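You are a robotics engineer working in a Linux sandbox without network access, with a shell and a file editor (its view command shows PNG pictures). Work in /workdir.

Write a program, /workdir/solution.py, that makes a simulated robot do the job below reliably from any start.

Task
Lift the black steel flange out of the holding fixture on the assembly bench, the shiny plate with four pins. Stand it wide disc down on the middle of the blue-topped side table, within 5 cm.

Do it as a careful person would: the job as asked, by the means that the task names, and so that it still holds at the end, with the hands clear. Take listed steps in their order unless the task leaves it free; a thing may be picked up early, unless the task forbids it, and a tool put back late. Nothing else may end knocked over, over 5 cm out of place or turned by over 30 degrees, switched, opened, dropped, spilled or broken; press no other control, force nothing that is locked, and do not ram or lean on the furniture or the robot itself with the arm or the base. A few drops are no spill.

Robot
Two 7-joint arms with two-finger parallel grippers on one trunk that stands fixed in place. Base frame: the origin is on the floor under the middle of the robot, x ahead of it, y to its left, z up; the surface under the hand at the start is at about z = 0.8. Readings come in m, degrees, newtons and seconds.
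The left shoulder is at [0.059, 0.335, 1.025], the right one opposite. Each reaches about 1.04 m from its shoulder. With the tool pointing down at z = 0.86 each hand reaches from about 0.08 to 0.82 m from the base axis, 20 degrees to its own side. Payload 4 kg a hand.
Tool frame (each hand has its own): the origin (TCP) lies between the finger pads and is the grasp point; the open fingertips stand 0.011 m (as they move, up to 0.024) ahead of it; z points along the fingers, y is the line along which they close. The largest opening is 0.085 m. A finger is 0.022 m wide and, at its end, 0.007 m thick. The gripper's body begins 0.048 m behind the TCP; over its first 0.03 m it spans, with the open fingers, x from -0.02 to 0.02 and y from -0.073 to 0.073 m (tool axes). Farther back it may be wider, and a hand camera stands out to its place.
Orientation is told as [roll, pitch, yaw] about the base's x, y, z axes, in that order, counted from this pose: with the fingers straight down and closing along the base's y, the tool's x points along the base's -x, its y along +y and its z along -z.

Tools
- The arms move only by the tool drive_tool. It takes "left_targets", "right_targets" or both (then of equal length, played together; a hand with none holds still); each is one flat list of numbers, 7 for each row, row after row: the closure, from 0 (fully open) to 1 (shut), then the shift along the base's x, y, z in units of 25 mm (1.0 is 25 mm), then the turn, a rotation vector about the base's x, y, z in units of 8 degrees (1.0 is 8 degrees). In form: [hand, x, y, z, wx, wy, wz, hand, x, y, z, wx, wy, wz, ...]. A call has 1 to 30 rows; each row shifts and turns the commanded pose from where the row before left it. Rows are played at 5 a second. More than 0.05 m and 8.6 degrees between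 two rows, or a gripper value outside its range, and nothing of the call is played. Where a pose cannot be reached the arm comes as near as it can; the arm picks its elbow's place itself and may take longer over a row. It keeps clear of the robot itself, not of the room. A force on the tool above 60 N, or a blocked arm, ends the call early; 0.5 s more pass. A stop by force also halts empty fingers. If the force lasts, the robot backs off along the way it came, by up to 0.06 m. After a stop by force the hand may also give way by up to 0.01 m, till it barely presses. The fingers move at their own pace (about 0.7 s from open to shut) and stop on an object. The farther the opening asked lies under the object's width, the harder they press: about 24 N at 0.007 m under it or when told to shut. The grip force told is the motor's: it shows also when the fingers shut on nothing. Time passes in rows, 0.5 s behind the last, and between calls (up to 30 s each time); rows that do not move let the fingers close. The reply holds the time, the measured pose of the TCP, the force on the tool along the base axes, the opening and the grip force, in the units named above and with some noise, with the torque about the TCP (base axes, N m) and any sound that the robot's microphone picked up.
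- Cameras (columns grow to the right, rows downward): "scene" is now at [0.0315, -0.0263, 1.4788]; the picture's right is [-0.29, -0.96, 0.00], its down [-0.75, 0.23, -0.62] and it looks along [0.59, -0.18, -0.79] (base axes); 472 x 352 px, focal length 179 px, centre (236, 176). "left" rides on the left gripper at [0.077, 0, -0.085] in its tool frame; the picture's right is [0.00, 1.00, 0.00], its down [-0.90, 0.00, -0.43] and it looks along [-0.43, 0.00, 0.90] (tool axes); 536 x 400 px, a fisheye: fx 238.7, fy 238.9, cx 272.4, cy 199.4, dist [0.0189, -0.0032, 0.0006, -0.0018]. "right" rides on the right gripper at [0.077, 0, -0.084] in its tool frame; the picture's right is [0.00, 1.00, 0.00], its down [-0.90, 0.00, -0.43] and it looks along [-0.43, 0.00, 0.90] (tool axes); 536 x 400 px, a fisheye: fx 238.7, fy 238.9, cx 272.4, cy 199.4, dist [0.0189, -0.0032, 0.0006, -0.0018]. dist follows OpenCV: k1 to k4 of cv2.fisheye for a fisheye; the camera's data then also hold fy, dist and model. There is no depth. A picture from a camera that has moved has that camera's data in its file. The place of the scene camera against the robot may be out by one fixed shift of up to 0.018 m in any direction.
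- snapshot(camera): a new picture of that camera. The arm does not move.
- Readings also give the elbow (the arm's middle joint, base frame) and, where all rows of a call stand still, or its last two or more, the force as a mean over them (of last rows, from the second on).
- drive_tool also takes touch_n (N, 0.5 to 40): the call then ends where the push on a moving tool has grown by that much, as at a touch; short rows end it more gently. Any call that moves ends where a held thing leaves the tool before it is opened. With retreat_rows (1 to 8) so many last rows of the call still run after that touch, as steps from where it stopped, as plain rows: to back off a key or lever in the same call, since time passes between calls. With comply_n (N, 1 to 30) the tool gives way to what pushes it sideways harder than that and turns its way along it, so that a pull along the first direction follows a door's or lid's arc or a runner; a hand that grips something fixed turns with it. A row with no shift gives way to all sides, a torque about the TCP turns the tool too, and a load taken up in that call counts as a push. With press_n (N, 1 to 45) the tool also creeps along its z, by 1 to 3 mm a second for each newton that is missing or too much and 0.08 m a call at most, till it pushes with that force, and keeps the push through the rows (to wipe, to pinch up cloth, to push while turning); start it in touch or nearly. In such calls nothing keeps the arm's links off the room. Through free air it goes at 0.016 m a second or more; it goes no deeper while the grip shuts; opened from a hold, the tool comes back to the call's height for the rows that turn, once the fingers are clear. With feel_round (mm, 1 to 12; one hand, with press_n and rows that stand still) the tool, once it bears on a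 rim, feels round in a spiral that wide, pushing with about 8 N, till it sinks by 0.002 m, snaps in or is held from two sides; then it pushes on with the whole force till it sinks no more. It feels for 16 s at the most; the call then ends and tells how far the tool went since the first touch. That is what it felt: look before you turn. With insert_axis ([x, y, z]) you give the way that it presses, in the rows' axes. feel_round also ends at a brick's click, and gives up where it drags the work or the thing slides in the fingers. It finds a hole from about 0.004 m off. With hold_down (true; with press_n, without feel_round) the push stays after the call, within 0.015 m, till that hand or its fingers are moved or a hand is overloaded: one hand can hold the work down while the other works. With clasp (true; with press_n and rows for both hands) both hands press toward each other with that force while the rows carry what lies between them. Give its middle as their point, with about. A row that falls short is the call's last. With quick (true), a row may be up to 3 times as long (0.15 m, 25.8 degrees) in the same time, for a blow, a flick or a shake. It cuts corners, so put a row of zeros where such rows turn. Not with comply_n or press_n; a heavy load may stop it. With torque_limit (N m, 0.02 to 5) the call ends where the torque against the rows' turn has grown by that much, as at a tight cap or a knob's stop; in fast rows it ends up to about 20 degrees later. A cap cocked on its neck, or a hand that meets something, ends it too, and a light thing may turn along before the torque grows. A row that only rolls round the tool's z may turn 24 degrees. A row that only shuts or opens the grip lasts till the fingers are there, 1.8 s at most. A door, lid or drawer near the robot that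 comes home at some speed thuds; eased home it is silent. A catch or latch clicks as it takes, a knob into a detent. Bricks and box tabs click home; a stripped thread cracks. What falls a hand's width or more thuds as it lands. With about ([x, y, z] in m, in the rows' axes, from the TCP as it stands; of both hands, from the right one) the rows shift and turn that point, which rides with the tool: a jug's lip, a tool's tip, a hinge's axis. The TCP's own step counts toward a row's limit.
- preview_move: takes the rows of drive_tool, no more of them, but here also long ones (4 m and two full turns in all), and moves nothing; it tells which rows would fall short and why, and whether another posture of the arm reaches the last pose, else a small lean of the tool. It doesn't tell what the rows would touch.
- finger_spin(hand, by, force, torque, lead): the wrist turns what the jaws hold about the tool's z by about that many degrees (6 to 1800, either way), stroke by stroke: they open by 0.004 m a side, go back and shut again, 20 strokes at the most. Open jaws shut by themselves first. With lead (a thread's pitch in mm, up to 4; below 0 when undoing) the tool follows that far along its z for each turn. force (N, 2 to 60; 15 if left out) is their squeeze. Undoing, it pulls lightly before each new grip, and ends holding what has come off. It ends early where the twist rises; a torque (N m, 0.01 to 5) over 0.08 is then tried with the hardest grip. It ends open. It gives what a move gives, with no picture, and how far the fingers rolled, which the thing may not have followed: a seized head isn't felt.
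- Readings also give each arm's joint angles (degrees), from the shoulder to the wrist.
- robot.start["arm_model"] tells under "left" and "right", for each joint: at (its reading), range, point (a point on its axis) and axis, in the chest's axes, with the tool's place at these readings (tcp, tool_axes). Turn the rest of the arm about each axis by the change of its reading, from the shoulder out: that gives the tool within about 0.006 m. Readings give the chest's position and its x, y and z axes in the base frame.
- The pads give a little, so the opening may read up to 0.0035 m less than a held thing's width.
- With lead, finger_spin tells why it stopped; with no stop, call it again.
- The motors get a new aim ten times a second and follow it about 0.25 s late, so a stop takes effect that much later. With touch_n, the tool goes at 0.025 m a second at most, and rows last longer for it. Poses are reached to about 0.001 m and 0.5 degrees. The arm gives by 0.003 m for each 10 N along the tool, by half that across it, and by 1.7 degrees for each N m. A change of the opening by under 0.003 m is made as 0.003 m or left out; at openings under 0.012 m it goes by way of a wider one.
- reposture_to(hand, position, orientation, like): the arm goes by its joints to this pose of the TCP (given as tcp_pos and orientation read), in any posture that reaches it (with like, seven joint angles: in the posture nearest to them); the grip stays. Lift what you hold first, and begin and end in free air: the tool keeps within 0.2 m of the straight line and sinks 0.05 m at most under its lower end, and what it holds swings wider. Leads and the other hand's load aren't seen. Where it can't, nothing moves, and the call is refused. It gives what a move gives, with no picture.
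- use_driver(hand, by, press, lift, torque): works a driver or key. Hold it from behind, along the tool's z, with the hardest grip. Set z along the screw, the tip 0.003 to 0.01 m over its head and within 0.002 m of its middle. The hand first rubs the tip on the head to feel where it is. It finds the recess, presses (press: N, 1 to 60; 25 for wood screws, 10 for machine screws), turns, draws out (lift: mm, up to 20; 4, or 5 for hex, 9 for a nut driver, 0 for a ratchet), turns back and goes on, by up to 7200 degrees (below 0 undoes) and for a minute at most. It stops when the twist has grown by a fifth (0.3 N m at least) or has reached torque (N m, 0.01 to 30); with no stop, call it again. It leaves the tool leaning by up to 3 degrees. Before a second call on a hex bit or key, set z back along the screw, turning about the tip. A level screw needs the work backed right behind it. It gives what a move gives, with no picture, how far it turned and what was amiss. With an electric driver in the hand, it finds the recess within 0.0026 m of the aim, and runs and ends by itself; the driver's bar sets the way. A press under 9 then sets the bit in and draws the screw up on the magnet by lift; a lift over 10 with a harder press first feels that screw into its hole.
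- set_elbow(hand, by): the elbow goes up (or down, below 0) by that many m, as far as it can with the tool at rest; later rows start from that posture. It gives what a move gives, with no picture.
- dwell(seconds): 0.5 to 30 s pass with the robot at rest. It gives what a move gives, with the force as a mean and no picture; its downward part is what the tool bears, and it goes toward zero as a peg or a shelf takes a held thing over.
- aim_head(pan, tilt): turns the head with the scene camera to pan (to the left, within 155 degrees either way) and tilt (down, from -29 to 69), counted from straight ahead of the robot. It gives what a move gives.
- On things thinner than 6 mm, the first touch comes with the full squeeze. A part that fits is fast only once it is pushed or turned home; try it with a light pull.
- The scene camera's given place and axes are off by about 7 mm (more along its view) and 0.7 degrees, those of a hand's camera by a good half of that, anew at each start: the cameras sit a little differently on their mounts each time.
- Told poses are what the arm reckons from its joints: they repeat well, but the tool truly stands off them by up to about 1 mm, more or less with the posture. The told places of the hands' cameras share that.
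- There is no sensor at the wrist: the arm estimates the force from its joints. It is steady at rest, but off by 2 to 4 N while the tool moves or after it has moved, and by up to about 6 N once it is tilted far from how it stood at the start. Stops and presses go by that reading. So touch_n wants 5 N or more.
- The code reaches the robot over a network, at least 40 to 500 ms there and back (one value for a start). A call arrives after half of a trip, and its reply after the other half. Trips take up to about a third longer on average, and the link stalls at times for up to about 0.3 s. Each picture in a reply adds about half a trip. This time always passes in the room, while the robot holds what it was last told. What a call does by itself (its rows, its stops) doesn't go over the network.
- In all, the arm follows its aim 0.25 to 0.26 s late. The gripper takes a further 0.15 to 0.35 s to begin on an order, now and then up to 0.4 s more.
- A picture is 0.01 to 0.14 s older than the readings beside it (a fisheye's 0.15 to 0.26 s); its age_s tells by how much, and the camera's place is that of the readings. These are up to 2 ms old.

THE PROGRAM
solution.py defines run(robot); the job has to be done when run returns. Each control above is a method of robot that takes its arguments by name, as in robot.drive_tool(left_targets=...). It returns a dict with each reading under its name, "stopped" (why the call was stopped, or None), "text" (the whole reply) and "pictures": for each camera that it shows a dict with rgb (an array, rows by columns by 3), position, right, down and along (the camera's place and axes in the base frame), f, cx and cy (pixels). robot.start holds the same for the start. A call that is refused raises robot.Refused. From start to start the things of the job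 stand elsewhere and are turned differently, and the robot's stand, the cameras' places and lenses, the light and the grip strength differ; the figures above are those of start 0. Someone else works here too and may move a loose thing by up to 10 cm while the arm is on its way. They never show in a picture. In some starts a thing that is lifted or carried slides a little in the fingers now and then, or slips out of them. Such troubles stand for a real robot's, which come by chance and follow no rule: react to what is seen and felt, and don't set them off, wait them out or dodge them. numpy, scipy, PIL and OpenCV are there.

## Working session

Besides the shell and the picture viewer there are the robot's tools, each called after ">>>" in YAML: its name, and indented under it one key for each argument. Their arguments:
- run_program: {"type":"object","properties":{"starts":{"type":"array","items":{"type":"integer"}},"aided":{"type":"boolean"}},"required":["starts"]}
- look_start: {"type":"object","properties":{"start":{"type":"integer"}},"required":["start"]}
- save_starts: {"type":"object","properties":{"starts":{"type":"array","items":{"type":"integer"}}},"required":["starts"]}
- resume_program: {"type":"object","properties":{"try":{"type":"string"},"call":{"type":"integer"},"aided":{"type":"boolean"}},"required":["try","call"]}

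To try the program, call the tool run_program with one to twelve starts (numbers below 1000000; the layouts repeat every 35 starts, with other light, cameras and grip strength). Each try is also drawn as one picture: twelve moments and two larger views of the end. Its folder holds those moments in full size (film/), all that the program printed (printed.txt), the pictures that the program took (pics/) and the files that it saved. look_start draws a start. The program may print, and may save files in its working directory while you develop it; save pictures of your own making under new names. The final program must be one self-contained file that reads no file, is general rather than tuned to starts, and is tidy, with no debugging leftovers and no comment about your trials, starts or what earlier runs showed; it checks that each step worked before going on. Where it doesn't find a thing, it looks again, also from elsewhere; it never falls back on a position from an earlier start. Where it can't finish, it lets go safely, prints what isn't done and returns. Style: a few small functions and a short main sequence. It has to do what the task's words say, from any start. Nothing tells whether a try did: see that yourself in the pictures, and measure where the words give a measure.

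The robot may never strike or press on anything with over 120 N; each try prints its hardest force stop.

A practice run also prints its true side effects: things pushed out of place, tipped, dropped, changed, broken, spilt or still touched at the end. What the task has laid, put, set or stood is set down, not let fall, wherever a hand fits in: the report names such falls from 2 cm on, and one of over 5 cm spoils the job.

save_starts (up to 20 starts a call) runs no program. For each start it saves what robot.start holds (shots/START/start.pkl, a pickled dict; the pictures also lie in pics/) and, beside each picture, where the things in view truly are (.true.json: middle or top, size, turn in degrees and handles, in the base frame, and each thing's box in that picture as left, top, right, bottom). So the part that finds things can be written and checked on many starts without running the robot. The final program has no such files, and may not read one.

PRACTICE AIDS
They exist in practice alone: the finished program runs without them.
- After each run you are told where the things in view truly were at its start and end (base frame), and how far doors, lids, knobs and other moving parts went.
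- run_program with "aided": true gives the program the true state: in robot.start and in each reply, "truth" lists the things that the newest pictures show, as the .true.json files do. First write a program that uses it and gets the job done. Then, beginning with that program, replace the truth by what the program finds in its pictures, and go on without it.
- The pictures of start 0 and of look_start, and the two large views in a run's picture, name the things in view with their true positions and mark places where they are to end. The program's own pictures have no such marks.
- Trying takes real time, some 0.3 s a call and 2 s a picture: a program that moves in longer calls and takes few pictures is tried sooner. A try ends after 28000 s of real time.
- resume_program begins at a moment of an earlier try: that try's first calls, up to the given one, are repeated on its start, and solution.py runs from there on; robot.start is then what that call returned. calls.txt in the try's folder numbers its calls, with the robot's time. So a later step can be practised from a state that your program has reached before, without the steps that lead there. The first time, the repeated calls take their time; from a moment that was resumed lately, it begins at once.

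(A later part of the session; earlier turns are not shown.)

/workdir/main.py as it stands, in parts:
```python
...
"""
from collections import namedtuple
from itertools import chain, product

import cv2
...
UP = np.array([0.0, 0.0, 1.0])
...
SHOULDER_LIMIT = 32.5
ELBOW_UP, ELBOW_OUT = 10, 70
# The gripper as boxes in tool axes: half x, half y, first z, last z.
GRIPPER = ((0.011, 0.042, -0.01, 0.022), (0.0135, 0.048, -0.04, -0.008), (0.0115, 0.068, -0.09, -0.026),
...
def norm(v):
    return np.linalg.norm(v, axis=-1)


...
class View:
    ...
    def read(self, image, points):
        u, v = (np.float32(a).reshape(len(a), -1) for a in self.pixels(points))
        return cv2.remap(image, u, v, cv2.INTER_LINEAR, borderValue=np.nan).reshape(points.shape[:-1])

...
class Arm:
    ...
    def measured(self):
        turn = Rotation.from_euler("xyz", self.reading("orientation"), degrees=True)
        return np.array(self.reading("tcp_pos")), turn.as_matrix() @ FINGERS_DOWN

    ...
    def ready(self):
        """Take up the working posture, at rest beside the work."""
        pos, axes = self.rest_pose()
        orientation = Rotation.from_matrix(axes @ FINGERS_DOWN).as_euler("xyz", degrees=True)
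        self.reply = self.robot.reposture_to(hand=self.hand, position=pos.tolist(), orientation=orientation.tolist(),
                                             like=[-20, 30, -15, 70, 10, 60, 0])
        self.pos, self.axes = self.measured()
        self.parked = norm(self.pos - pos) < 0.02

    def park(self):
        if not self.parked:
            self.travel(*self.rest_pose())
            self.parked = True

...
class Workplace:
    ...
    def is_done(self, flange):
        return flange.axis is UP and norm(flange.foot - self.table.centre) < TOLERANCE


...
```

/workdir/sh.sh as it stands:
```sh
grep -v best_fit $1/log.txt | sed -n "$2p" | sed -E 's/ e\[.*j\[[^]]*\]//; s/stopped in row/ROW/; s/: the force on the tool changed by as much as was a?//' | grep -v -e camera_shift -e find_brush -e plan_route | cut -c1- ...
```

```bash
cd /workdir && python - <<'EOF'
s=open('main.py').read()
def rep(a,b):
    global s
    assert s.count(a)==1,(s.count(a),a)
    s=s.replace(a,b)
rep('''from collections import namedtuple
''','''from collections import namedtuple
from contextlib import suppress
''')
rep('''        self.reply = self.robot.reposture_to(hand=self.hand, position=pos.tolist(), orientation=orientation.tolist(),
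                                             like=[-20, 30, -15, 70, 10, 60, 0])
        self.pos, self.axes = self.measured()
        self.parked = norm(self.pos - pos) < 0.02
''','''        with suppress(self.robot.Refused):
            self.reply = self.robot.reposture_to(hand=self.hand, position=pos.tolist(),
                                                 orientation=orientation.tolist(), like=WORKING_POSTURE)
        self.pos, self.axes = self.measured()
        self.parked = norm(self.pos - pos) < 0.02
        self.park()
''')
rep('''ELBOW_UP, ELBOW_OUT = 10, 70
''','''WORKING_POSTURE, ELBOW_UP, ELBOW_OUT = [-20, 30, -15, 70, 10, 60, 0], 10, 70
''')
rep('''flange.axis is UP and norm''','''flange.axis[2] > 0.99 and norm''')
open('main.py','w').write(s)
EOF
sed -n '1,45p;395,620p' main.py; python -m pyflakes main.py 2>&1 | head; awk 'length>120' main.py
```

```text
"""Lift the steel flange out of its fixture and stand it on the middle of the blue side table.

Where no one arm bears the flange at both places, the first stands it on the near corner of
the table and the second takes it on from there. Lengths are in m, in the base frame.
"""
from collections import namedtuple
from contextlib import suppress
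from itertools import chain, product

import cv2
import numpy as np
from scipy.spatial.transform import Rotation

UP = np.array([0.0, 0.0, 1.0])
FINGERS_DOWN = np.diag([-1.0, 1.0, -1.0])

# Shapes of the things; a height counts from the thing's foot.
TABLE_Z, ROUGH_BENCH_Z = 0.8, 0.87
DISC_R, DISC_H, HUB_H, RING_R, BORE_R = 0.055, 0.012, 0.065, 0.0215, 0.0125
POST_PITCH, FOOT_R, FOOT_H, COLLAR_R, COLLAR_H, PIN_R, PIN_H = 0.14, 0.024, 0.006, 0.022, 0.058, 0.003, 0.095
PLATE_R, PLATE_H, BRUSH_R, BRUSH_H = 0.22, 0.02, 0.055, 0.15

# The arm: link lengths, masses at elbow, wrist and loaded TCP (kg), what the shoulder bears (N m).
UPPER_ARM, FOREARM, HAND = 0.4208, 0.3143, 0.31
MASSES = (1.98, 1.96, 2.28)
SHOULDER_LIMIT = 32.5
WORKING_POSTURE, ELBOW_UP, ELBOW_OUT = [-20, 30, -15, 70, 10, 60, 0], 10, 70
# The gripper as boxes in tool axes: half x, half y, first z, last z.
GRIPPER = ((0.011, 0.042, -0.01, 0.022), (0.0135, 0.048, -0.04, -0.008), (0.0115, 0.068, -0.09, -0.026),
           (0.02, 0.045, -0.09, -0.022), (0.04, 0.04, -0.3, -0.07))
OPEN, AJAR, SHUT = 0.0, 0.22, 1.0

HOVER, RAISE, CLEARANCE, SAFE_Z, TOLERANCE, ATTEMPTS = 0.13, 0.018, 0.032, 1.1, 0.025, 20

Table = namedtuple("Table", "centre sides half")
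Flange = namedtuple("Flange", "foot axis")
Grasp = namedtuple("Grasp", "yaw tilt height swivel")


class Unfinished(Exception):
    """The job cannot be taken any further."""


# Geometry

    """The table, and what stands up from the bench as columns: x, y, top, radius."""

    def __init__(self, robot, arms):
        rough = first_find(head_views(robot), find_table)
        if rough is None:
            raise Unfinished("the blue side table is not to be seen")
        self.table_arm, self.bench_arm = sorted(arms, key=lambda arm: apart(arm.shoulder, rough.centre))
        self.table = first_find(self.table_arm.views(rough.centre, 0.4), find_table)
        if self.table is None:
            raise Unfinished("the middle of the side table cannot be made out")
        self.robot, self.posts, self.bench_z, self.columns = robot, None, ROUGH_BENCH_Z, np.zeros((0, 4))

    def note_bench(self, arm, flange):
        """Find the posts round the flange and the brush, with the arm over them."""
        if self.posts is None:
            self.posts = first_find(chain([arm.view], arm.views(flange.foot, 0.2)), find_posts, flange.foot)
            if self.posts is None:
                raise Unfinished("the pins of the fixture cannot be made out")
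            self.bench_z = flange.foot[2]
        between = at_height((self.posts.mean(0) + self.table.centre) / 2, self.bench_z)
        brush = np.vstack([find_brush(view, between) for view in (head_view(self.robot), arm.view)])
        brush = brush[~self.over_table(brush, 0)]
        parts = (self.posts, COLLAR_H, COLLAR_R), (self.posts, PIN_H, PIN_R), (brush, BRUSH_H, BRUSH_R)
        self.columns = np.array([(x, y, self.bench_z + h, r) for feet, h, r in parts for x, y, _ in feet])

    def room(self, points):
        """Distances in plan from points to the side of each column."""
        return apart(points[..., None, :], self.columns) - self.columns[:, 3]

    def over_table(self, points, inset=DISC_R + 0.02):
        return apart(nearest_on(self.table, points, inset), points) < 1e-6

    def beneath(self, points):
        return at_height(points, np.where(self.over_table(points), TABLE_Z, self.bench_z))

    def passing_height(self, points):
        """Height at which the foot of the flange passes safely over these places."""
        tops = np.where(self.room(points) < DISC_R + 0.009, self.columns[:, 2], 0).max(-1)
        bare_bench = ~self.over_table(points) & (apart(points, self.posts.mean(0)) > PLATE_R + DISC_R)
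        return np.maximum(self.beneath(points)[..., 2] - PLATE_H * bare_bench, tops) + CLEARANCE

    def arm_for(self, place):
        near = apart(place, self.table_arm.shoulder) < max(0.7, apart(place, self.bench_arm.shoulder))
        return self.table_arm if near else self.bench_arm

    def goal_for(self, arm):
        return self.table.centre if arm is self.table_arm else nearest_on(self.table, arm.shoulder, 0.13)

    def is_done(self, flange):
        return flange.axis[2] > 0.99 and norm(flange.foot - self.table.centre) < TOLERANCE


def guesses(robot, arms, work, last):
    """Places where the flange may be: where it was last, then what the head sees."""
    if last is not None:
        yield last
    for arm in arms:
        arm.park()
    for view in head_views(robot):
        yield from dark_spots(view, work.beneath(grid([0.7, 0.0, 0.0], 0.7, 0.009)), arms)


def locate(robot, arms, work, last):
    """The flange, and the arm that is to take it, looking down on it."""
    for guess in guesses(robot, arms, work, last):
        arm = work.arm_for(guess)
        for other in arms:
            if other is not arm:
                other.park()
        flange = first_find(arm.views(guess, 0.24), find_flange, guess)
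        if flange is not None:
            return arm, flange
    raise Unfinished("the flange is not to be seen with its hub upward")


def gripper_room(pos, axes, columns):
    """Least distance from the gripper, in each of many poses, to the tops of the columns."""
    points = np.array([(x, y, top) + r * ray for x, y, top, r in columns
                       for ray in heading(np.arange(0, 360, 30))]).reshape(-1, 3)
    room = np.ones(len(pos))
    x, y, z = np.moveaxis((points - pos[:, None]) @ axes, -1, 0)
    for half_x, half_y, first, last in GRIPPER:
        beyond = np.stack([abs(x) - half_x, abs(y) - half_y, np.maximum(first - z, z - last)], -1)
        room = np.minimum(room, (norm(beyond.clip(0)) + beyond.max(-1).clip(max=0)).min(1, initial=1))
    return room


def plan_grasp(arm, work, flange):
    """A deep, upright grasp of the hub that clears the posts and that the shoulder bears."""
    options = product(range(-70, 71, 5), range(13, 57, 3), (0.043, 0.047, 0.051, 0.055, 0.058))
    turn, tilt, height = np.array(list(options)).T
    yaw, goal, swivels = arm.bearing(flange.foot) + turn, work.goal_for(arm), np.array([[ELBOW_UP], [ELBOW_OUT]])
    pos, axes = flange.foot + np.outer(height, flange.axis), tool_axes(yaw, tilt, flange.axis)
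    held = ((pos, axes), (pos + HOVER * UP, axes), (pos + HOVER * UP, tool_axes(yaw, tilt)),
            (goal + np.outer(height, UP), tool_axes(arm.bearing(goal), tilt)))
    overload = np.max([arm.overload(*pose, swivels) for pose in held], 0)
    columns = work.columns[work.room(flange.foot) < 0.2]
    room = np.min([gripper_room(pos + back * way_out(axes), axes, columns) for back in (0, 0.015, 0.03, 0.045)], 0)
    cost = (tilt / 10 + abs(turn) / 40 + 150 * height + swivels / 60 + 1.5 * overload + 10 * (overload - 1.1).clip(0)
            + 300 * (0.008 - room).clip(0) + 1000 * (0.004 - room).clip(0))
    return Grasp(*(values.flat[cost.argmin()] for values in np.broadcast_arrays(yaw, tilt, height, swivels)))


def plan_route(arm, work, start, grasp):
    """Places for the foot of the flange on a low curve to the goal, between the posts and round the brush."""
    goal, t = work.goal_for(arm), np.linspace(0, 1, 40)[:, None]
    bends = grid((start + goal) / 2, 0.45, 0.018)
    bends = bends[bends[:, 0] > min(start[0], goal[0])]
    paths = at_height((1 - t) ** 2 * start + 2 * t * (1 - t) * bends[:, None] + t ** 2 * goal, 0)
    steps = norm(np.diff(paths, axis=1, prepend=paths[:, :1]))
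    gone = steps.cumsum(1)
    ramps = (abs(gone[:, None] - gone[..., None]) - 0.03).clip(0)
    paths = at_height(paths, np.max(work.passing_height(paths)[:, None] - ramps, -1))
    axes = tool_axes(arm.bearing(paths).ravel(), grasp.tilt).reshape(*paths.shape, 3)
    overload = arm.overload(paths + grasp.height * UP, axes, grasp.swivel)
    crowding = (1 - work.room(paths).min(-1) / (DISC_R - 0.01)).clip(0)
    cost = np.sum(steps * (1 + 5 * (paths[..., 2] - TABLE_Z) + 5 * crowding + 3 * overload), 1)
    best = cost.argmin()
    even = np.linspace(0, gone[best, -1], int(gone[best, -1] / 0.02) + 2)
    return np.stack([np.interp(even, gone[best], values) for values in paths[best].T], -1)


def take(arm, work, flange):
    """Shut the fingers on the hub, after a last look from close by; gives the flange and the grasp."""
    for _ in range(4):
        grasp = plan_grasp(arm, work, flange)
        axes, arm.closure = tool_axes(grasp.yaw, grasp.tilt, flange.axis), AJAR
        arm.follow([(flange.foot + grasp.height * flange.axis + (HOVER - grasp.height) * way_out(axes), axes)])
        if grasp.swivel == ELBOW_OUT:
            arm.swing_elbow(grasp.swivel)
        before, flange = flange, find_flange(arm.look(), flange.foot)
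        if flange is None:
            return None
        if apart(flange.foot, before.foot) < 0.005 and norm(flange.axis - before.axis) < 0.1:
            arm.unladen = arm.reading("wrist_force")[2]
            way = [(flange.foot + grasp.height * flange.axis + back * way_out(axes), axes) for back in (0.06, 0)]
            if not arm.follow(way, step=0.005, touch_n=10):
                return None
            arm.grip(SHUT)
            return (flange, grasp) if arm.grips() else None
    return None


def free_place(work, flange):
    """The nearest place, just above where it stands, from which the flange can rise past the posts."""
    places = grid(flange.foot + RAISE * UP, 0.05, 0.002)
    rim = np.vstack([DISC_R * rays_round(flange.axis, 32) + height * flange.axis for height in (0, DISC_H)])
    below = places[0, 2] + rim[:, 2] < work.columns[:, 2:3] + 0.008
    reach = np.where(below, unit(work.columns[:, :2] - places[:, None, :2]) @ rim[:, :2].T, -1).max(-1)
    room = (work.room(places) - reach).min(-1).clip(max=0.01)
    return places[np.argmax(room - 0.2 * apart(places, flange.foot))]


def carry(arm, work, flange, grasp):
    """Raise the flange, edge it away from the posts, lift it out and bring it over the goal."""
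    free, hold = free_place(work, flange), grasp.height * flange.axis
    route = plan_route(arm, work, free, grasp)
    top = at_height(free, max(free[2], route[0, 2] + DISC_R * norm(flange.axis[:2])))
    if not (arm.follow([(arm.pos + RAISE * UP, arm.axes), (free + hold, arm.axes)], step=0.005) and arm.bears()
            and arm.move(top + hold, step=0.008) and arm.bears()):
        return False
    route = np.vstack([top, route[1:], work.goal_for(arm) + CLEARANCE * UP])
    yaws = arm.bearing(route) + np.linspace(grasp.yaw - arm.bearing(top), 0, len(route))
    return arm.follow(zip(route + grasp.height * UP, tool_axes(yaws, grasp.tilt)), step=0.03) and arm.bears()


def let_go(arm):
    """Lower what is held till it is borne, open and draw back; True if it was set down by touch."""
    stood = False
    if arm.closure == SHUT and not arm.bears():
        arm.grip(SHUT)
    if arm.grips():
        arm.move(at_height(arm.pos, TABLE_Z + 0.02), step=0.003, touch_n=14)
        stood = arm.grips() and "force" in (arm.reply["stopped"] or "")
    if arm.closure != OPEN:
        arm.grip(AJAR)
        arm.move(arm.pos + 0.08 * way_out(arm.axes), step=0.02)
    return stood


def move_flange(robot, arms):
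    work, last, stood = Workplace(robot, arms), None, False
    for _ in range(ATTEMPTS):
        arm, flange = locate(robot, arms, work, last)
        if stood and work.is_done(flange):
            return
        last = flange.foot
        if arm is work.arm_for(flange.foot):
            if work.posts is None or not work.over_table(flange.foot):
                work.note_bench(arm, flange)
            taken = take(arm, work, flange)
            carried = taken is not None and carry(arm, work, *taken)
            stood = let_go(arm) and carried
            last = work.beneath(arm.pos)
    raise Unfinished("the flange could not be kept in the fingers")


def run(robot):
    arms = [Arm(robot, "left"), Arm(robot, "right")]
    try:
        for arm in arms:
            arm.ready()
        move_flange(robot, arms)
        for arm in arms:
            arm.park()
        print("The flange stands on the middle of the side table.")
    except (Unfinished, robot.Refused) as reason:
        for arm in arms:
            let_go(arm)
        print(f"Not done: the flange is not known to stand on the middle of the side table: {reason}.")
python3.13: No module named pyflakes
```

```bash
cd /workdir && cp main.py solution.py && python -c "import solution" && grep -n -i -E "truth|pickle|open\(|debug" solution.py
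```

```text
(no output)
```

>>> run_program:
  starts: [35,36,37,40,42,43,44,45,47,57,61,1033]

```text
start 35: the program ran to its end; ended at 95 s after 37 calls; force stops 0; side effects: none; picture: runs/020_start35/film.png
truly, at the start (base frame, m): dark drive flange middle [0.686, 0.298, 0.902], turned 85.0 degrees; side table top [0.66, -0.37, 0.8], turned -90.0 degrees
truly, at the end (base frame, m): dark drive flange middle [0.658, -0.365, 0.832], turned 13.0 degrees; side table top [0.66, -0.37, 0.8], turned -90.0 degrees
truly, parts that move: air valve turns from 0 (shut) to 90 (open) degrees: 0 at the start, 0 to 0 on the way, 0 at the end; check button slides from 0 (shut) to 4 (open) mm: -0 at the start, -0 to -0 on the way, -0 at the end
The flange stands on the middle of the side table.

start 36: the program ran to its end; ended at 122 s after 50 calls; force stops 0; side effects: none; picture: runs/020_start36/film.png
truly, at the start (base frame, m): dark drive flange middle [0.79, 0.25, 0.902], turned -90.0 degrees; side table top [0.66, -0.42, 0.8], turned -90.0 degrees
truly, at the end (base frame, m): dark drive flange middle [0.67, -0.415, 0.832], turned -165.0 degrees; side table top [0.66, -0.42, 0.8], turned -90.0 degrees
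truly, parts that move: air valve turns from 0 (shut) to 90 (open) degrees: 0 at the start, 0 to 0 on the way, 0 at the end; check button slides from 0 (shut) to 4 (open) mm: -0 at the start, -0 to -0 on the way, -0 at the end
The flange stands on the middle of the side table.

start 37: the program ran to its end; ended at 166 s after 73 calls; force stops 0; side effects: none; picture: runs/020_start37/film.png
truly, at the start (base frame, m): dark drive flange middle [0.79, 0.3, 0.902], turned -90.0 degrees; side table top [0.66, -0.37, 0.8], turned -90.0 degrees
truly, at the end (base frame, m): dark drive flange middle [0.664, -0.368, 0.832], turned -153.0 degrees; side table top [0.66, -0.37, 0.8], turned -90.0 degrees
truly, parts that move: air valve turns from 0 (shut) to 90 (open) degrees: 0 at the start, 0 to 0 on the way, 0 at the end; check button slides from 0 (shut) to 4 (open) mm: -0 at the start, -0 to -0 on the way, -0 at the end
The flange stands on the middle of the side table.

start 40: the program ran to its end; ended at 104 s after 37 calls; force stops 0; side effects: none; picture: runs/020_start40/film.png
truly, at the start (base frame, m): dark drive flange middle [0.581, -0.405, 0.902], turned 106.0 degrees; side table top [0.74, 0.27, 0.8], turned 90.0 degrees; grease brush middle [0.536, -0.13, 0.936], turned 90.0 degrees; brush pot middle [0.536, -0.13, 0.89], turned 90.0 degrees
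truly, at the end (base frame, m): dark drive flange middle [0.745, 0.265, 0.832], turned 159.0 degrees; side table top [0.74, 0.27, 0.8], turned 90.0 degrees; grease brush middle [0.536, -0.13, 0.936], turned 90.0 degrees; air valve middle [0.523, -0.705, 0.906], turned to 0.0 degrees (shut 0.0, open 90.0); brush pot middle [0.536, -0.13, 0.89], turned 90.0 degrees
truly, parts that move: air valve turns from 0 (shut) to 90 (open) degrees: 0 at the start, 0 to 0 on the way, 0 at the end; check button slides from 0 (shut) to 4 (open) mm: -0 at the start, -0 to -0 on the way, -0 at the end
The flange stands on the middle of the side table.

start 42: the program ran to its end; ended at 132 s after 51 calls; force stops 0; side effects: none; picture: runs/020_start42/film.png
truly, at the start (base frame, m): dark drive flange middle [0.809, 0.285, 0.902], turned -179.0 degrees; side table top [0.66, -0.42, 0.8], turned -90.0 degrees
truly, at the end (base frame, m): dark drive flange middle [0.661, -0.422, 0.832], turned 96.0 degrees; side table top [0.66, -0.42, 0.8], turned -90.0 degrees
truly, parts that move: air valve turns from 0 (shut) to 90 (open) degrees: 0 at the start, 0 to 0 on the way, 0 at the end; check button slides from 0 (shut) to 4 (open) mm: -0 at the start, -0 to -0 on the way, -0 at the end
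The flange stands on the middle of the side table.

start 43: the program ran to its end; ended at 131 s after 50 calls; force stops 0; side effects: none; picture: runs/020_start43/film.png
truly, at the start (base frame, m): dark drive flange middle [0.84, 0.35, 0.902], turned -90.0 degrees; side table top [0.71, -0.32, 0.8], turned -90.0 degrees
truly, at the end (base frame, m): dark drive flange middle [0.711, -0.319, 0.832], turned -133.0 degrees; side table top [0.71, -0.32, 0.8], turned -90.0 degrees
truly, parts that move: air valve turns from 0 (shut) to 90 (open) degrees: 0 at the start, 0 to 0 on the way, 0 at the end; check button slides from 0 (shut) to 4 (open) mm: -0 at the start, -0 to -0 on the way, -0 at the end
The flange stands on the middle of the side table.

start 44: the program ran to its end; ended at 146 s after 65 calls; force stops 0; side effects: flange tipped; picture: runs/020_start44/film.png
truly, at the start (base frame, m): dark drive flange middle [0.54, -0.567, 0.902], turned -92.0 degrees; side table top [0.69, 0.22, 0.8], turned 90.0 degrees; grease brush middle [0.428, -0.18, 0.936], turned 90.0 degrees; brush pot middle [0.428, -0.18, 0.89], turned 90.0 degrees; air valve middle [0.474, -0.755, 0.906], turned to 0.0 degrees (shut 0.0, open 90.0)
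truly, at the end (base frame, m): dark drive flange middle [0.418, -0.232, 0.885], turned 53.0 degrees; side table top [0.69, 0.22, 0.8], turned 90.0 degrees; grease brush middle [0.387, -0.153, 0.936], turned 79.0 degrees; brush pot middle [0.386, -0.153, 0.89], turned 77.0 degrees; air valve middle [0.474, -0.755, 0.906], turned to 0.0 degrees (shut 0.0, open 90.0)
truly, parts that move: air valve turns from 0 (shut) to 90 (open) degrees: 0 at the start, 0 to 0 on the way, 0 at the end; check button slides from 0 (shut) to 4 (open) mm: -0 at the start, -0 to -0 on the way, -0 at the end
Not done: the flange is not known to stand on the middle of the side table: the flange is not to be seen with its hub upward.

start 45: the program ran to its end; ended at 105 s after 38 calls; force stops 0; side effects: none; picture: runs/020_start45/film.png
truly, at the start (base frame, m): dark drive flange middle [0.84, 0.25, 0.902], turned -90.0 degrees; side table top [0.71, -0.42, 0.8], turned -90.0 degrees
truly, at the end (base frame, m): dark drive flange middle [0.71, -0.423, 0.832], turned -143.0 degrees; side table top [0.71, -0.42, 0.8], turned -90.0 degrees
truly, parts that move: air valve turns from 0 (shut) to 90 (open) degrees: 0 at the start, 0 to 0 on the way, 0 at the end; check button slides from 0 (shut) to 4 (open) mm: -0 at the start, -0 to -0 on the way, -0 at the end
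The flange stands on the middle of the side table.

start 47: the program ran to its end; ended at 111 s after 42 calls; force stops 0; side effects: none; picture: runs/020_start47/film.png
truly, at the start (base frame, m): dark drive flange middle [0.799, 0.369, 0.902], turned 90.0 degrees; side table top [0.66, -0.32, 0.8], turned -90.0 degrees
truly, at the end (base frame, m): dark drive flange middle [0.661, -0.319, 0.832], turned 11.0 degrees; side table top [0.66, -0.32, 0.8], turned -90.0 degrees
truly, parts that move: air valve turns from 0 (shut) to 90 (open) degrees: 0 at the start, 0 to 0 on the way, 0 at the end; check button slides from 0 (shut) to 4 (open) mm: -0 at the start, -0 to -0 on the way, -0 at the end
The flange stands on the middle of the side table.

start 57: the program ran to its end; ended at 205 s after 84 calls; force stops 0; side effects: none; picture: runs/020_start57/film.png
truly, at the start (base frame, m): dark drive flange middle [0.807, 0.365, 0.902], turned -84.0 degrees; side table top [0.66, -0.32, 0.8], turned -90.0 degrees
truly, at the end (base frame, m): dark drive flange middle [0.66, -0.323, 0.832], turned -164.0 degrees; side table top [0.66, -0.32, 0.8], turned -90.0 degrees
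truly, parts that move: air valve turns from 0 (shut) to 90 (open) degrees: 0 at the start, 0 to 0 on the way, 0 at the end; check button slides from 0 (shut) to 4 (open) mm: -0 at the start, -0 to -0 on the way, -0 at the end
The flange stands on the middle of the side table.

start 61: the program ran to its end; ended at 123 s after 48 calls; force stops 0; side effects: none; picture: runs/020_start61/film.png
truly, at the start (base frame, m): dark drive flange middle [0.817, 0.334, 0.902], turned -95.0 degrees; side table top [0.66, -0.32, 0.8], turned -90.0 degrees
truly, at the end (base frame, m): dark drive flange middle [0.659, -0.313, 0.832], turned -170.0 degrees; side table top [0.66, -0.32, 0.8], turned -90.0 degrees
truly, parts that move: air valve turns from 0 (shut) to 90 (open) degrees: 0 at the start, 0 to 0 on the way, 0 at the end; check button slides from 0 (shut) to 4 (open) mm: -0 at the start, -0 to -0 on the way, -0 at the end
The flange stands on the middle of the side table.

start 1033: the program ran to its end; ended at 255 s after 98 calls; force stops 0; side effects: none; picture: runs/020_start1033/film.png
truly, at the start (base frame, m): dark drive flange middle [0.84, 0.35, 0.902], turned -90.0 degrees; side table top [0.71, -0.32, 0.8], turned -90.0 degrees
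truly, at the end (base frame, m): dark drive flange middle [0.712, -0.318, 0.832], turned -142.0 degrees; side table top [0.71, -0.32, 0.8], turned -90.0 degrees
truly, parts that move: air valve turns from 0 (shut) to 90 (open) degrees: 0 at the start, 0 to 0 on the way, 0 at the end; check button slides from 0 (shut) to 4 (open) mm: -0 at the start, -0 to -0 on the way, -0 at the end
The flange stands on the middle of the side table.
```

```bash
cd /workdir && ls runs/020_start44 runs/020_start44/pics | head -70; cut -c1-260 runs/020_start44/calls.txt | head -40
```

```text
runs/020_start44:
calls.txt
film
film.png
pics
printed.txt
solution.py

runs/020_start44/pics:
000_left.json
000_left.png
000_right.json
000_right.png
000_scene.json
000_scene.png
005_scene.json
005_scene.png
007_left.json
007_left.png
009_scene.json
009_scene.png
011_right.json
011_right.png
012_scene.json
012_scene.png
014_right.json
014_right.png
028_right.json
028_right.png
031_right.json
031_right.png
033_right.json
033_right.png
036_scene.json
036_scene.png
038_left.json
038_left.png
041_left.json
041_left.png
043_left.json
043_left.png
045_scene.json
045_scene.png
048_left.json
048_left.png
053_left.json
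053_left.png
056_left.json
056_left.png
058_left.json
058_left.png
061_scene.json
061_scene.png
063_left.json
063_left.png
066_left.json
066_left.png
068_left.json
068_left.png
071_scene.json
071_scene.png
073_left.json
073_left.png
075_left.json
075_left.png
078_left.json
078_left.png
080_scene.json
080_scene.png
082_scene.json
1 7.8 s reposture_to
2 16.2 s reposture_to
3 16.4 s snapshot
4 18.8 s drive_tool
5 19.0 s snapshot
6 21.4 s drive_tool
7 21.7 s snapshot
8 23.9 s drive_tool
9 24.1 s snapshot
10 28.3 s snapshot
11 30.9 s drive_tool
12 31.2 s snapshot
13 37.2 s drive_tool
14 39.1 s drive_tool
15 42.3 s drive_tool
16 45.7 s drive_tool
17 49.1 s drive_tool
18 50.8 s drive_tool
19 52.6 s drive_tool
20 54.4 s drive_tool
21 56.3 s drive_tool
22 56.5 s snapshot
23 60.3 s drive_tool
24 60.5 s snapshot
25 64.5 s drive_tool
26 64.7 s snapshot
27 68.3 s drive_tool
28 68.6 s snapshot
29 73.1 s drive_tool
30 73.4 s snapshot
31 77.6 s drive_tool
32 77.8 s snapshot
33 82.5 s drive_tool
34 82.7 s snapshot
35 85.1 s snapshot
36 90.7 s drive_tool
37 90.9 s snapshot
38 94.1 s drive_tool
39 95.8 s drive_tool
40 100.1 s drive_tool
```

View /workdir/runs/020_start44/film.png

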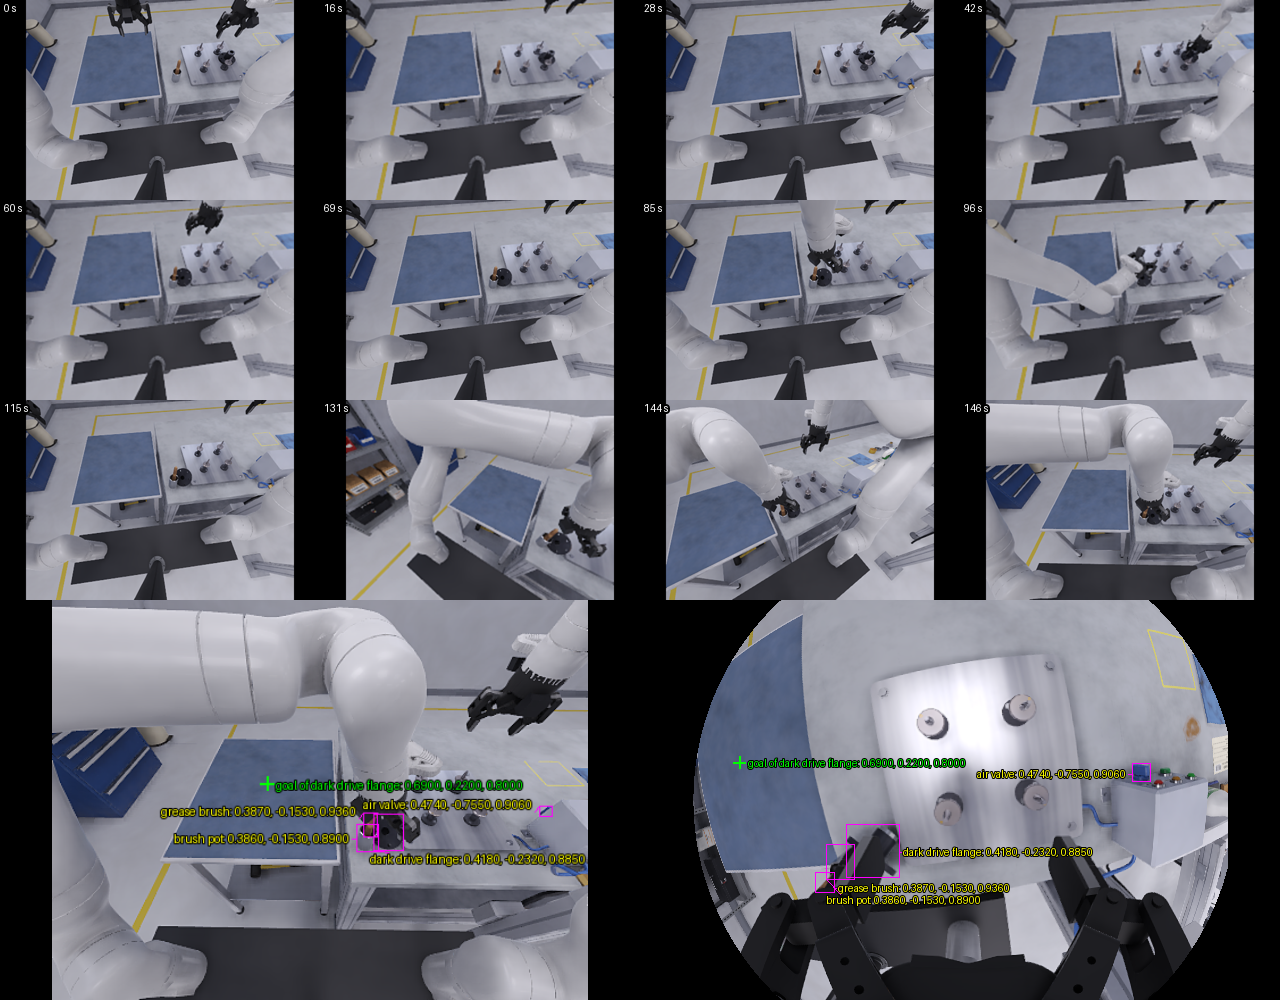

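```bash
cd /workdir && cat main.py dbg.py > solution.py
```

```text
(no output)
```

>>> run_program:
  starts: [44,1033,57]
  aided: true

```text
start 44: the program ran to its end; ended at 216 s after 95 calls; force stops 1, the hardest at 60 N; side effects: none; picture: runs/021_start44/film.png
truly, at the start (base frame, m): dark drive flange middle [0.54, -0.567, 0.902], turned -92.0 degrees; side table top [0.69, 0.22, 0.8], turned 90.0 degrees; grease brush middle [0.428, -0.18, 0.936], turned 90.0 degrees; brush pot middle [0.428, -0.18, 0.89], turned 90.0 degrees; air valve middle [0.474, -0.755, 0.906], turned to 0.0 degrees (shut 0.0, open 90.0)
truly, at the end (base frame, m): dark drive flange middle [0.695, 0.227, 0.832], turned -6.0 degrees; side table top [0.69, 0.22, 0.8], turned 90.0 degrees; grease brush middle [0.428, -0.18, 0.936], turned 90.0 degrees; brush pot middle [0.428, -0.18, 0.89], turned 90.0 degrees; air valve middle [0.474, -0.755, 0.906], turned to 0.0 degrees (shut 0.0, open 90.0)
truly, parts that move: air valve turns from 0 (shut) to 90 (open) degrees: 0 at the start, 0 to 0 on the way, 0 at the end; check button slides from 0 (shut) to 4 (open) mm: -0 at the start, -0 to -0 on the way, -0 at the end
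The flange stands on the middle of the side table.

start 1033: the program ran to its end; ended at 161 s after 62 calls; force stops 0; side effects: none; picture: runs/021_start1033/film.png
truly, at the start (base frame, m): dark drive flange middle [0.84, 0.35, 0.902], turned -90.0 degrees; side table top [0.71, -0.32, 0.8], turned -90.0 degrees
truly, at the end (base frame, m): dark drive flange middle [0.71, -0.317, 0.832], turned -148.0 degrees; side table top [0.71, -0.32, 0.8], turned -90.0 degrees
truly, parts that move: air valve turns from 0 (shut) to 90 (open) degrees: 0 at the start, 0 to 0 on the way, 0 at the end; check button slides from 0 (shut) to 4 (open) mm: -0 at the start, -0 to -0 on the way, -0 at the end
The flange stands on the middle of the side table.

start 57: the program ran to its end; ended at 216 s after 97 calls; force stops 0; side effects: none; picture: runs/021_start57/film.png
truly, at the start (base frame, m): dark drive flange middle [0.807, 0.365, 0.902], turned -84.0 degrees; side table top [0.66, -0.32, 0.8], turned -90.0 degrees
truly, at the end (base frame, m): dark drive flange middle [0.658, -0.32, 0.832], turned -164.0 degrees; side table top [0.66, -0.32, 0.8], turned -90.0 degrees
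truly, parts that move: air valve turns from 0 (shut) to 90 (open) degrees: 0 at the start, 0 to 0 on the way, 0 at the end; check button slides from 0 (shut) to 4 (open) mm: -0 at the start, -0 to -0 on the way, -0 at the end
The flange stands on the middle of the side table.
```

```bash
cd /workdir; grep -E "plan_route|find_brush|find_posts" runs/021_start44/log.txt | cut -c1-330; sh sh.sh runs/021_start44 22,125 175
```

```text
find_posts 1.0s [[0.6116, -0.3835, 0.8695], [0.4716, -0.3829, 0.8695], [0.471, -0.5229, 0.8695], [0.611, -0.5235, 0.8695]]
find_brush 0.0s 6 [[0.4, -0.16], [0.44, -0.16]]
find_brush 0.0s 0 []
plan_route 0.3s [[0.54, -0.57, 0.96], [0.55, -0.5, 1.0], [0.56, -0.42, 1.0], [0.57, -0.34, 1.0], [0.58, -0.26, 0.93], [0.58, -0.18, 0.9], [0.58, -0.1, 0.88], [0.57, -0.02, 0.88], [0.54, 0.05, 0.87]]
plan_route 0.5s [[0.49, 0.07, 0.83], [0.55, 0.12, 0.83], [0.61, 0.17, 0.83], [0.68, 0.21, 0.83]]
find_brush 0.0s 6 [[0.4, -0.16], [0.44, -0.16]]
find_brush 0.1s 1 [[0.44, -0.14]]
plan_route 0.5s [[0.42, 0.1, 0.88], [0.49, 0.13, 0.83], [0.57, 0.17, 0.83], [0.64, 0.2, 0.83]]
find_brush 0.0s 6 [[0.4, -0.16], [0.44, -0.16]]
find_brush 0.0s 8 [[0.42, -0.2], [0.44, -0.2]]
plan_route 0.5s [[0.42, 0.1, 0.88], [0.49, 0.13, 0.83], [0.57, 0.17, 0.83], [0.64, 0.2, 0.83]]
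plan_route 0.5s [[0.48, 0.13, 0.83], [0.55, 0.16, 0.83], [0.62, 0.19, 0.83], [0.69, 0.23, 0.83]]
plan_route 0.5s [[0.48, 0.13, 0.83], [0.55, 0.16, 0.83], [0.62, 0.19, 0.83], [0.69, 0.23, 0.83]]
find_flange 1.2s Flange([0.5408, -0.5662, 0.8687], [0.0, 0.0, 1.0])
  drive r t35.8 n18 [0.5404, -0.5657, 0.9111] F[0.0, 0.9, -0.4] w0.0659 g0.0   T[0.54, -0.567, 0.902] 0
  drive r t37.7 n1 [0.5403, -0.5656, 0.9112] F[-0.8, 0.8, -0.2] w0.0476 g32.2   T[0.54, -0.566, 0.902] 0
  drive r t40.8 n6 [0.541, -0.5744, 0.9296] F[-0.9, 0.5, -13.7] w0.0476 g31.7   T[0.541, -0.575, 0.921] 0
  drive r t43.5 n9 [0.5408, -0.5747, 1.0021] F[-0.3, 1.1, -13.5] w0.0476 g31.3   T[0.541, -0.575, 0.993] 0
  drive r t48.0 n19 [0.5787, -0.2184, 0.945] F[0.6, -0.8, -12.4] w0.0464 g27.4   T[0.578, -0.219, 0.926] 0
  drive r t52.4 n18 [0.4877, 0.0701, 0.8758] F[-0.1, -0.7, -13.3] w0.0464 g27.6   T[0.488, 0.069, 0.857] 0
carry 0.4s True
  drive r t55.7 n19 [0.4876, 0.0696, 0.8517] F[-0.1, -0.4, -10.8] w0.0464 g28.0 ROW 13 (right hand)  T[0.488, 0.069, 0.833] 0
  drive r t58.0 n1 [0.4878, 0.07, 0.8506] F[0.6, 0.2, -0.5] w0.0659 g0.1   T[0.488, 0.069, 0.832] 0
  drive r t59.5 n4 [0.4883, 0.0697, 0.9308] F[0.2, 0.3, -1.5] w0.0659 g0.0   T[0.488, 0.069, 0.832] 0
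let_go 0.0s True
  drive r t63.3 n15 [0.506, -0.4129, 1.1943] F[-0.1, 0.3, -1.6] w0.085 g0.1   T[0.488, 0.069, 0.832] 0
  drive l t66.6 n9 [0.4364, 0.1025, 1.0406] F[1.6, -0.2, 0.1] w0.085 g0.0   T[0.488, 0.069, 0.832] 0
  snap 6 left T[0.488, 0.069, 0.832] 0
find_flange 1.3s Flange([0.4884, 0.0713, 0.8032], [0.0, 0.0, 1.0])
plan_grasp 0.2s Grasp(-31.729, 13.000, 0.043, 10)
  drive l t70.7 n3 [0.4883, 0.0704, 0.9342] F[2.1, -0.5, -2.1] w0.0663 g0.2   T[0.488, 0.069, 0.832] 0
  snap 7 left T[0.488, 0.069, 0.832] 0
find_flange 1.2s Flange([0.4883, 0.0699, 0.7991], [0.0, 0.0, 1.0])
  drive l t76.8 n19 [0.4878, 0.0704, 0.8414] F[1.0, 0.1, 0.6] w0.0663 g0.0   T[0.488, 0.069, 0.832] 0
  drive l t78.8 n1 [0.4879, 0.0698, 0.842] F[-0.8, 0.2, -0.3] w0.048 g31.7   T[0.489, 0.07, 0.833] 0
  drive l t81.1 n5 [0.4887, 0.0699, 0.8596] F[2.0, 0.5, -13.1] w0.048 g31.7   T[0.49, 0.07, 0.85] 0
  drive l t83.3 n2 [0.4901, 0.0689, 0.8809] F[0.2, 0.5, 4.6] w0.0421 g30.9   T[0.49, 0.07, 0.832] 0
carry 0.5s False
  drive l t84.2 n1 [0.4902, 0.0688, 0.8809] F[0.4, 1.2, 5.9] w0.0421 g31.3   T[0.49, 0.07, 0.832] 0
  drive l t85.7 n19 [0.4898, 0.0691, 0.8809] F[2.0, -1.3, -7.3] w0.0421 g31.2 ROW 4 (left hand)s  T[0.489, 0.07, 0.832] 0
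  drive l t87.0 n1 [0.4883, 0.0692, 0.8809] F[1.1, -0.2, -2.1] w0.0667 g0.0   T[0.489, 0.07, 0.832] 0
  drive l t89.4 n4 [0.4886, 0.0695, 0.9595] F[0.7, -0.8, -0.9] w0.0667 g0.0   T[0.489, 0.07, 0.832] 0
let_go 0.0s True
  drive l t90.9 n4 [0.4375, 0.1014, 1.0404] F[3.2, -0.8, -1.3] w0.085 g0.0   T[0.489, 0.07, 0.832] 0
  snap 8 left T[0.489, 0.07, 0.832] 0
find_flange 1.3s Flange([0.4894, 0.0719, 0.8017], [0.0, 0.0, 1.0])
plan_grasp 0.2s Grasp(-31.605, 13.000, 0.043, 10)
  drive l t95.0 n3 [0.4888, 0.0721, 0.9329] F[0.3, -0.8, -1.2] w0.0663 g0.1   T[0.489, 0.07, 0.832] 0
  snap 9 left T[0.489, 0.07, 0.832] 0
find_flange 1.2s Flange([0.4892, 0.0706, 0.7988], [0.0, 0.0, 1.0])
  drive l t101.2 n19 [0.4894, 0.0705, 0.842] F[1.0, -0.2, 0.3] w0.0663 g0.0   T[0.424, 0.095, 0.832] 0
  drive l t103.9 n1 [0.4892, 0.0704, 0.8413] F[1.4, -0.9, 0.3] w0.0 g25.8   T[0.424, 0.095, 0.832] 0
  drive l t104.8 n1 [0.4892, 0.0704, 0.8413] F[1.4, -1.0, 0.3] w0.0 g25.8   T[0.424, 0.095, 0.832] 0
  drive l t106.6 n1 [0.4895, 0.0704, 0.8415] F[0.4, -0.1, -1.3] w0.0667 g0.0   T[0.424, 0.095, 0.832] 0
  drive l t108.1 n4 [0.4896, 0.0709, 0.9216] F[0.1, 0.5, -2.0] w0.0667 g0.1   T[0.424, 0.095, 0.832] 0
let_go 0.0s False
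  drive l t110.1 n5 [0.4379, 0.1025, 1.039] F[1.9, -0.8, -0.9] w0.085 g0.1   T[0.424, 0.095, 0.832] 0
  snap 10 left T[0.424, 0.095, 0.832] 0
find_flange 1.1s Flange([0.4247, 0.0968, 0.7998], [0.0, 0.0, 1.0])
  snap 11 scene T[0.424, 0.095, 0.832] 0
plan_grasp 0.1s Grasp(-33.282, 13.000, 0.043, 10)
  drive l t113.6 n3 [0.4256, 0.0963, 0.9304] F[0.6, -1.0, 1.2] w0.0663 g0.0   T[0.424, 0.095, 0.832] 0
  snap 12 left T[0.424, 0.095, 0.832] 0
find_flange 1.2s Flange([0.4231, 0.0963, 0.7985], [0.0, 0.0, 1.0])
  drive l t119.5 n18 [0.4226, 0.0963, 0.8416] F[0.8, 0.0, 0.9] w0.0663 g0.1   T[0.424, 0.095, 0.832] 0
  drive l t121.4 n1 [0.4224, 0.0964, 0.8415] F[0.5, -0.6, -1.0] w0.048 g31.5   T[0.424, 0.096, 0.832] 0
  drive l t124.4 n5 [0.4231, 0.0963, 0.8636] F[2.5, 1.0, 1.9] w0.048 g32.1   T[0.424, 0.096, 0.833] 0
carry 0.6s False
  drive l t125.3 n1 [0.4227, 0.0963, 0.8635] F[2.9, -0.1, 0.8] w0.048 g31.1   T[0.423, 0.097, 0.833] 0
  drive l t126.8 n14 [0.421, 0.0974, 0.8631] F[-0.3, 0.6, -10.9] w0.048 g31.7 ROW 4 (left hand)s  T[0.421, 0.098, 0.833] 0
  drive l t128.6 n1 [0.4222, 0.0963, 0.8636] F[1.0, 0.1, -0.3] w0.0667 g0.1   T[0.422, 0.097, 0.832] 0
  drive l t130.1 n4 [0.4232, 0.0964, 0.9433] F[1.1, -1.7, -2.2] w0.0667 g0.0   T[0.422, 0.097, 0.832] 0
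let_go 0.0s True
  drive l t132.1 n6 [0.3731, 0.1294, 1.11] F[2.6, -0.6, -1.5] w0.085 g0.1   T[0.422, 0.097, 0.832] 0
  snap 13 left T[0.422, 0.097, 0.832] 0
find_flange 1.2s Flange([0.4226, 0.0994, 0.8047], [0.0, 0.0, 1.0])
  snap 14 scene T[0.422, 0.097, 0.832] 0
plan_grasp 0.1s Grasp(-33.149, 13.000, 0.043, 10)
  drive l t136.1 n5 [0.4223, 0.0986, 0.9336] F[1.3, 0.9, 0.2] w0.0663 g0.0   T[0.422, 0.097, 0.832] 0
  snap 15 left T[0.422, 0.097, 0.832] 0
find_flange 1.1s Flange([0.4219, 0.0977, 0.8003], [0.0, 0.0, 1.0])
  drive l t142.2 n19 [0.4223, 0.0984, 0.8441] F[1.3, -0.2, -0.5] w0.0663 g0.1   T[0.422, 0.097, 0.832] 0
  drive l t144.2 n1 [0.4218, 0.0986, 0.8442] F[-0.1, -1.9, -0.3] w0.048 g31.9   T[0.423, 0.098, 0.833] 0
  drive l t146.8 n5 [0.4217, 0.098, 0.8612] F[1.5, -0.5, -14.0] w0.048 g31.7   T[0.423, 0.098, 0.85] 0
  drive l t149.1 n8 [0.4211, 0.0975, 0.9245] F[1.0, -0.6, -15.1] w0.048 g32.2   T[0.422, 0.097, 0.913] 0
  drive l t151.2 n17 [0.5001, 0.1307, 0.8904] F[1.6, -0.6, -0.7] w0.0 g7.0 ROW 7 (left hand): the force on the tool passed its limit at 60 N (th  T[0.48, 0.124, 0.832] 0
carry 0.8s False
  drive l t152.8 n1 [0.4985, 0.1305, 0.8904] F[0.0, -0.4, 3.0] w0.0 g25.7   T[0.48, 0.124, 0.832] 0
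  drive l t154.9 n1 [0.4984, 0.1301, 0.8905] F[1.2, -1.2, -1.0] w0.0667 g0.0   T[0.48, 0.124, 0.832] 0
  drive l t156.7 n5 [0.4983, 0.1317, 0.969] F[1.7, 0.5, -2.3] w0.0667 g0.1   T[0.48, 0.124, 0.832] 0
let_go 0.0s False
  drive l t158.2 n4 [0.4442, 0.157, 1.0399] F[2.5, 0.7, -0.7] w0.0846 g0.0   T[0.48, 0.124, 0.832] 0
  snap 16 left T[0.48, 0.124, 0.832] 0
find_flange 1.6s Flange([0.4793, 0.1266, 0.8017], [0.0, 0.0, 1.0])
plan_grasp 0.0s Grasp(-26.524, 13.000, 0.043, 10)
  drive l t161.8 n3 [0.4796, 0.1264, 0.9313] F[1.0, -2.1, -0.4] w0.0667 g0.1   T[0.48, 0.124, 0.832] 0
  snap 17 left T[0.48, 0.124, 0.832] 0
find_flange 1.2s Flange([0.4791, 0.1252, 0.7994], [0.0, 0.0, 1.0])
  drive l t167.7 n18 [0.4785, 0.1255, 0.8423] F[0.2, -2.1, -0.2] w0.0667 g0.1   T[0.48, 0.124, 0.832] 0
  drive l t169.8 n1 [0.4785, 0.1253, 0.8425] F[0.6, -0.7, -0.6] w0.048 g31.7   T[0.48, 0.125, 0.832] 0
  drive l t172.2 n5 [0.4794, 0.1248, 0.8605] F[0.1, 0.3, -13.3] w0.048 g31.5   T[0.481, 0.125, 0.851] 0
  drive l t174.0 n2 [0.48, 0.1239, 0.8809] F[0.4, -2.1, 1.8] w0.0421 g32.0   T[0.481, 0.124, 0.832] 0
carry 0.6s False
```

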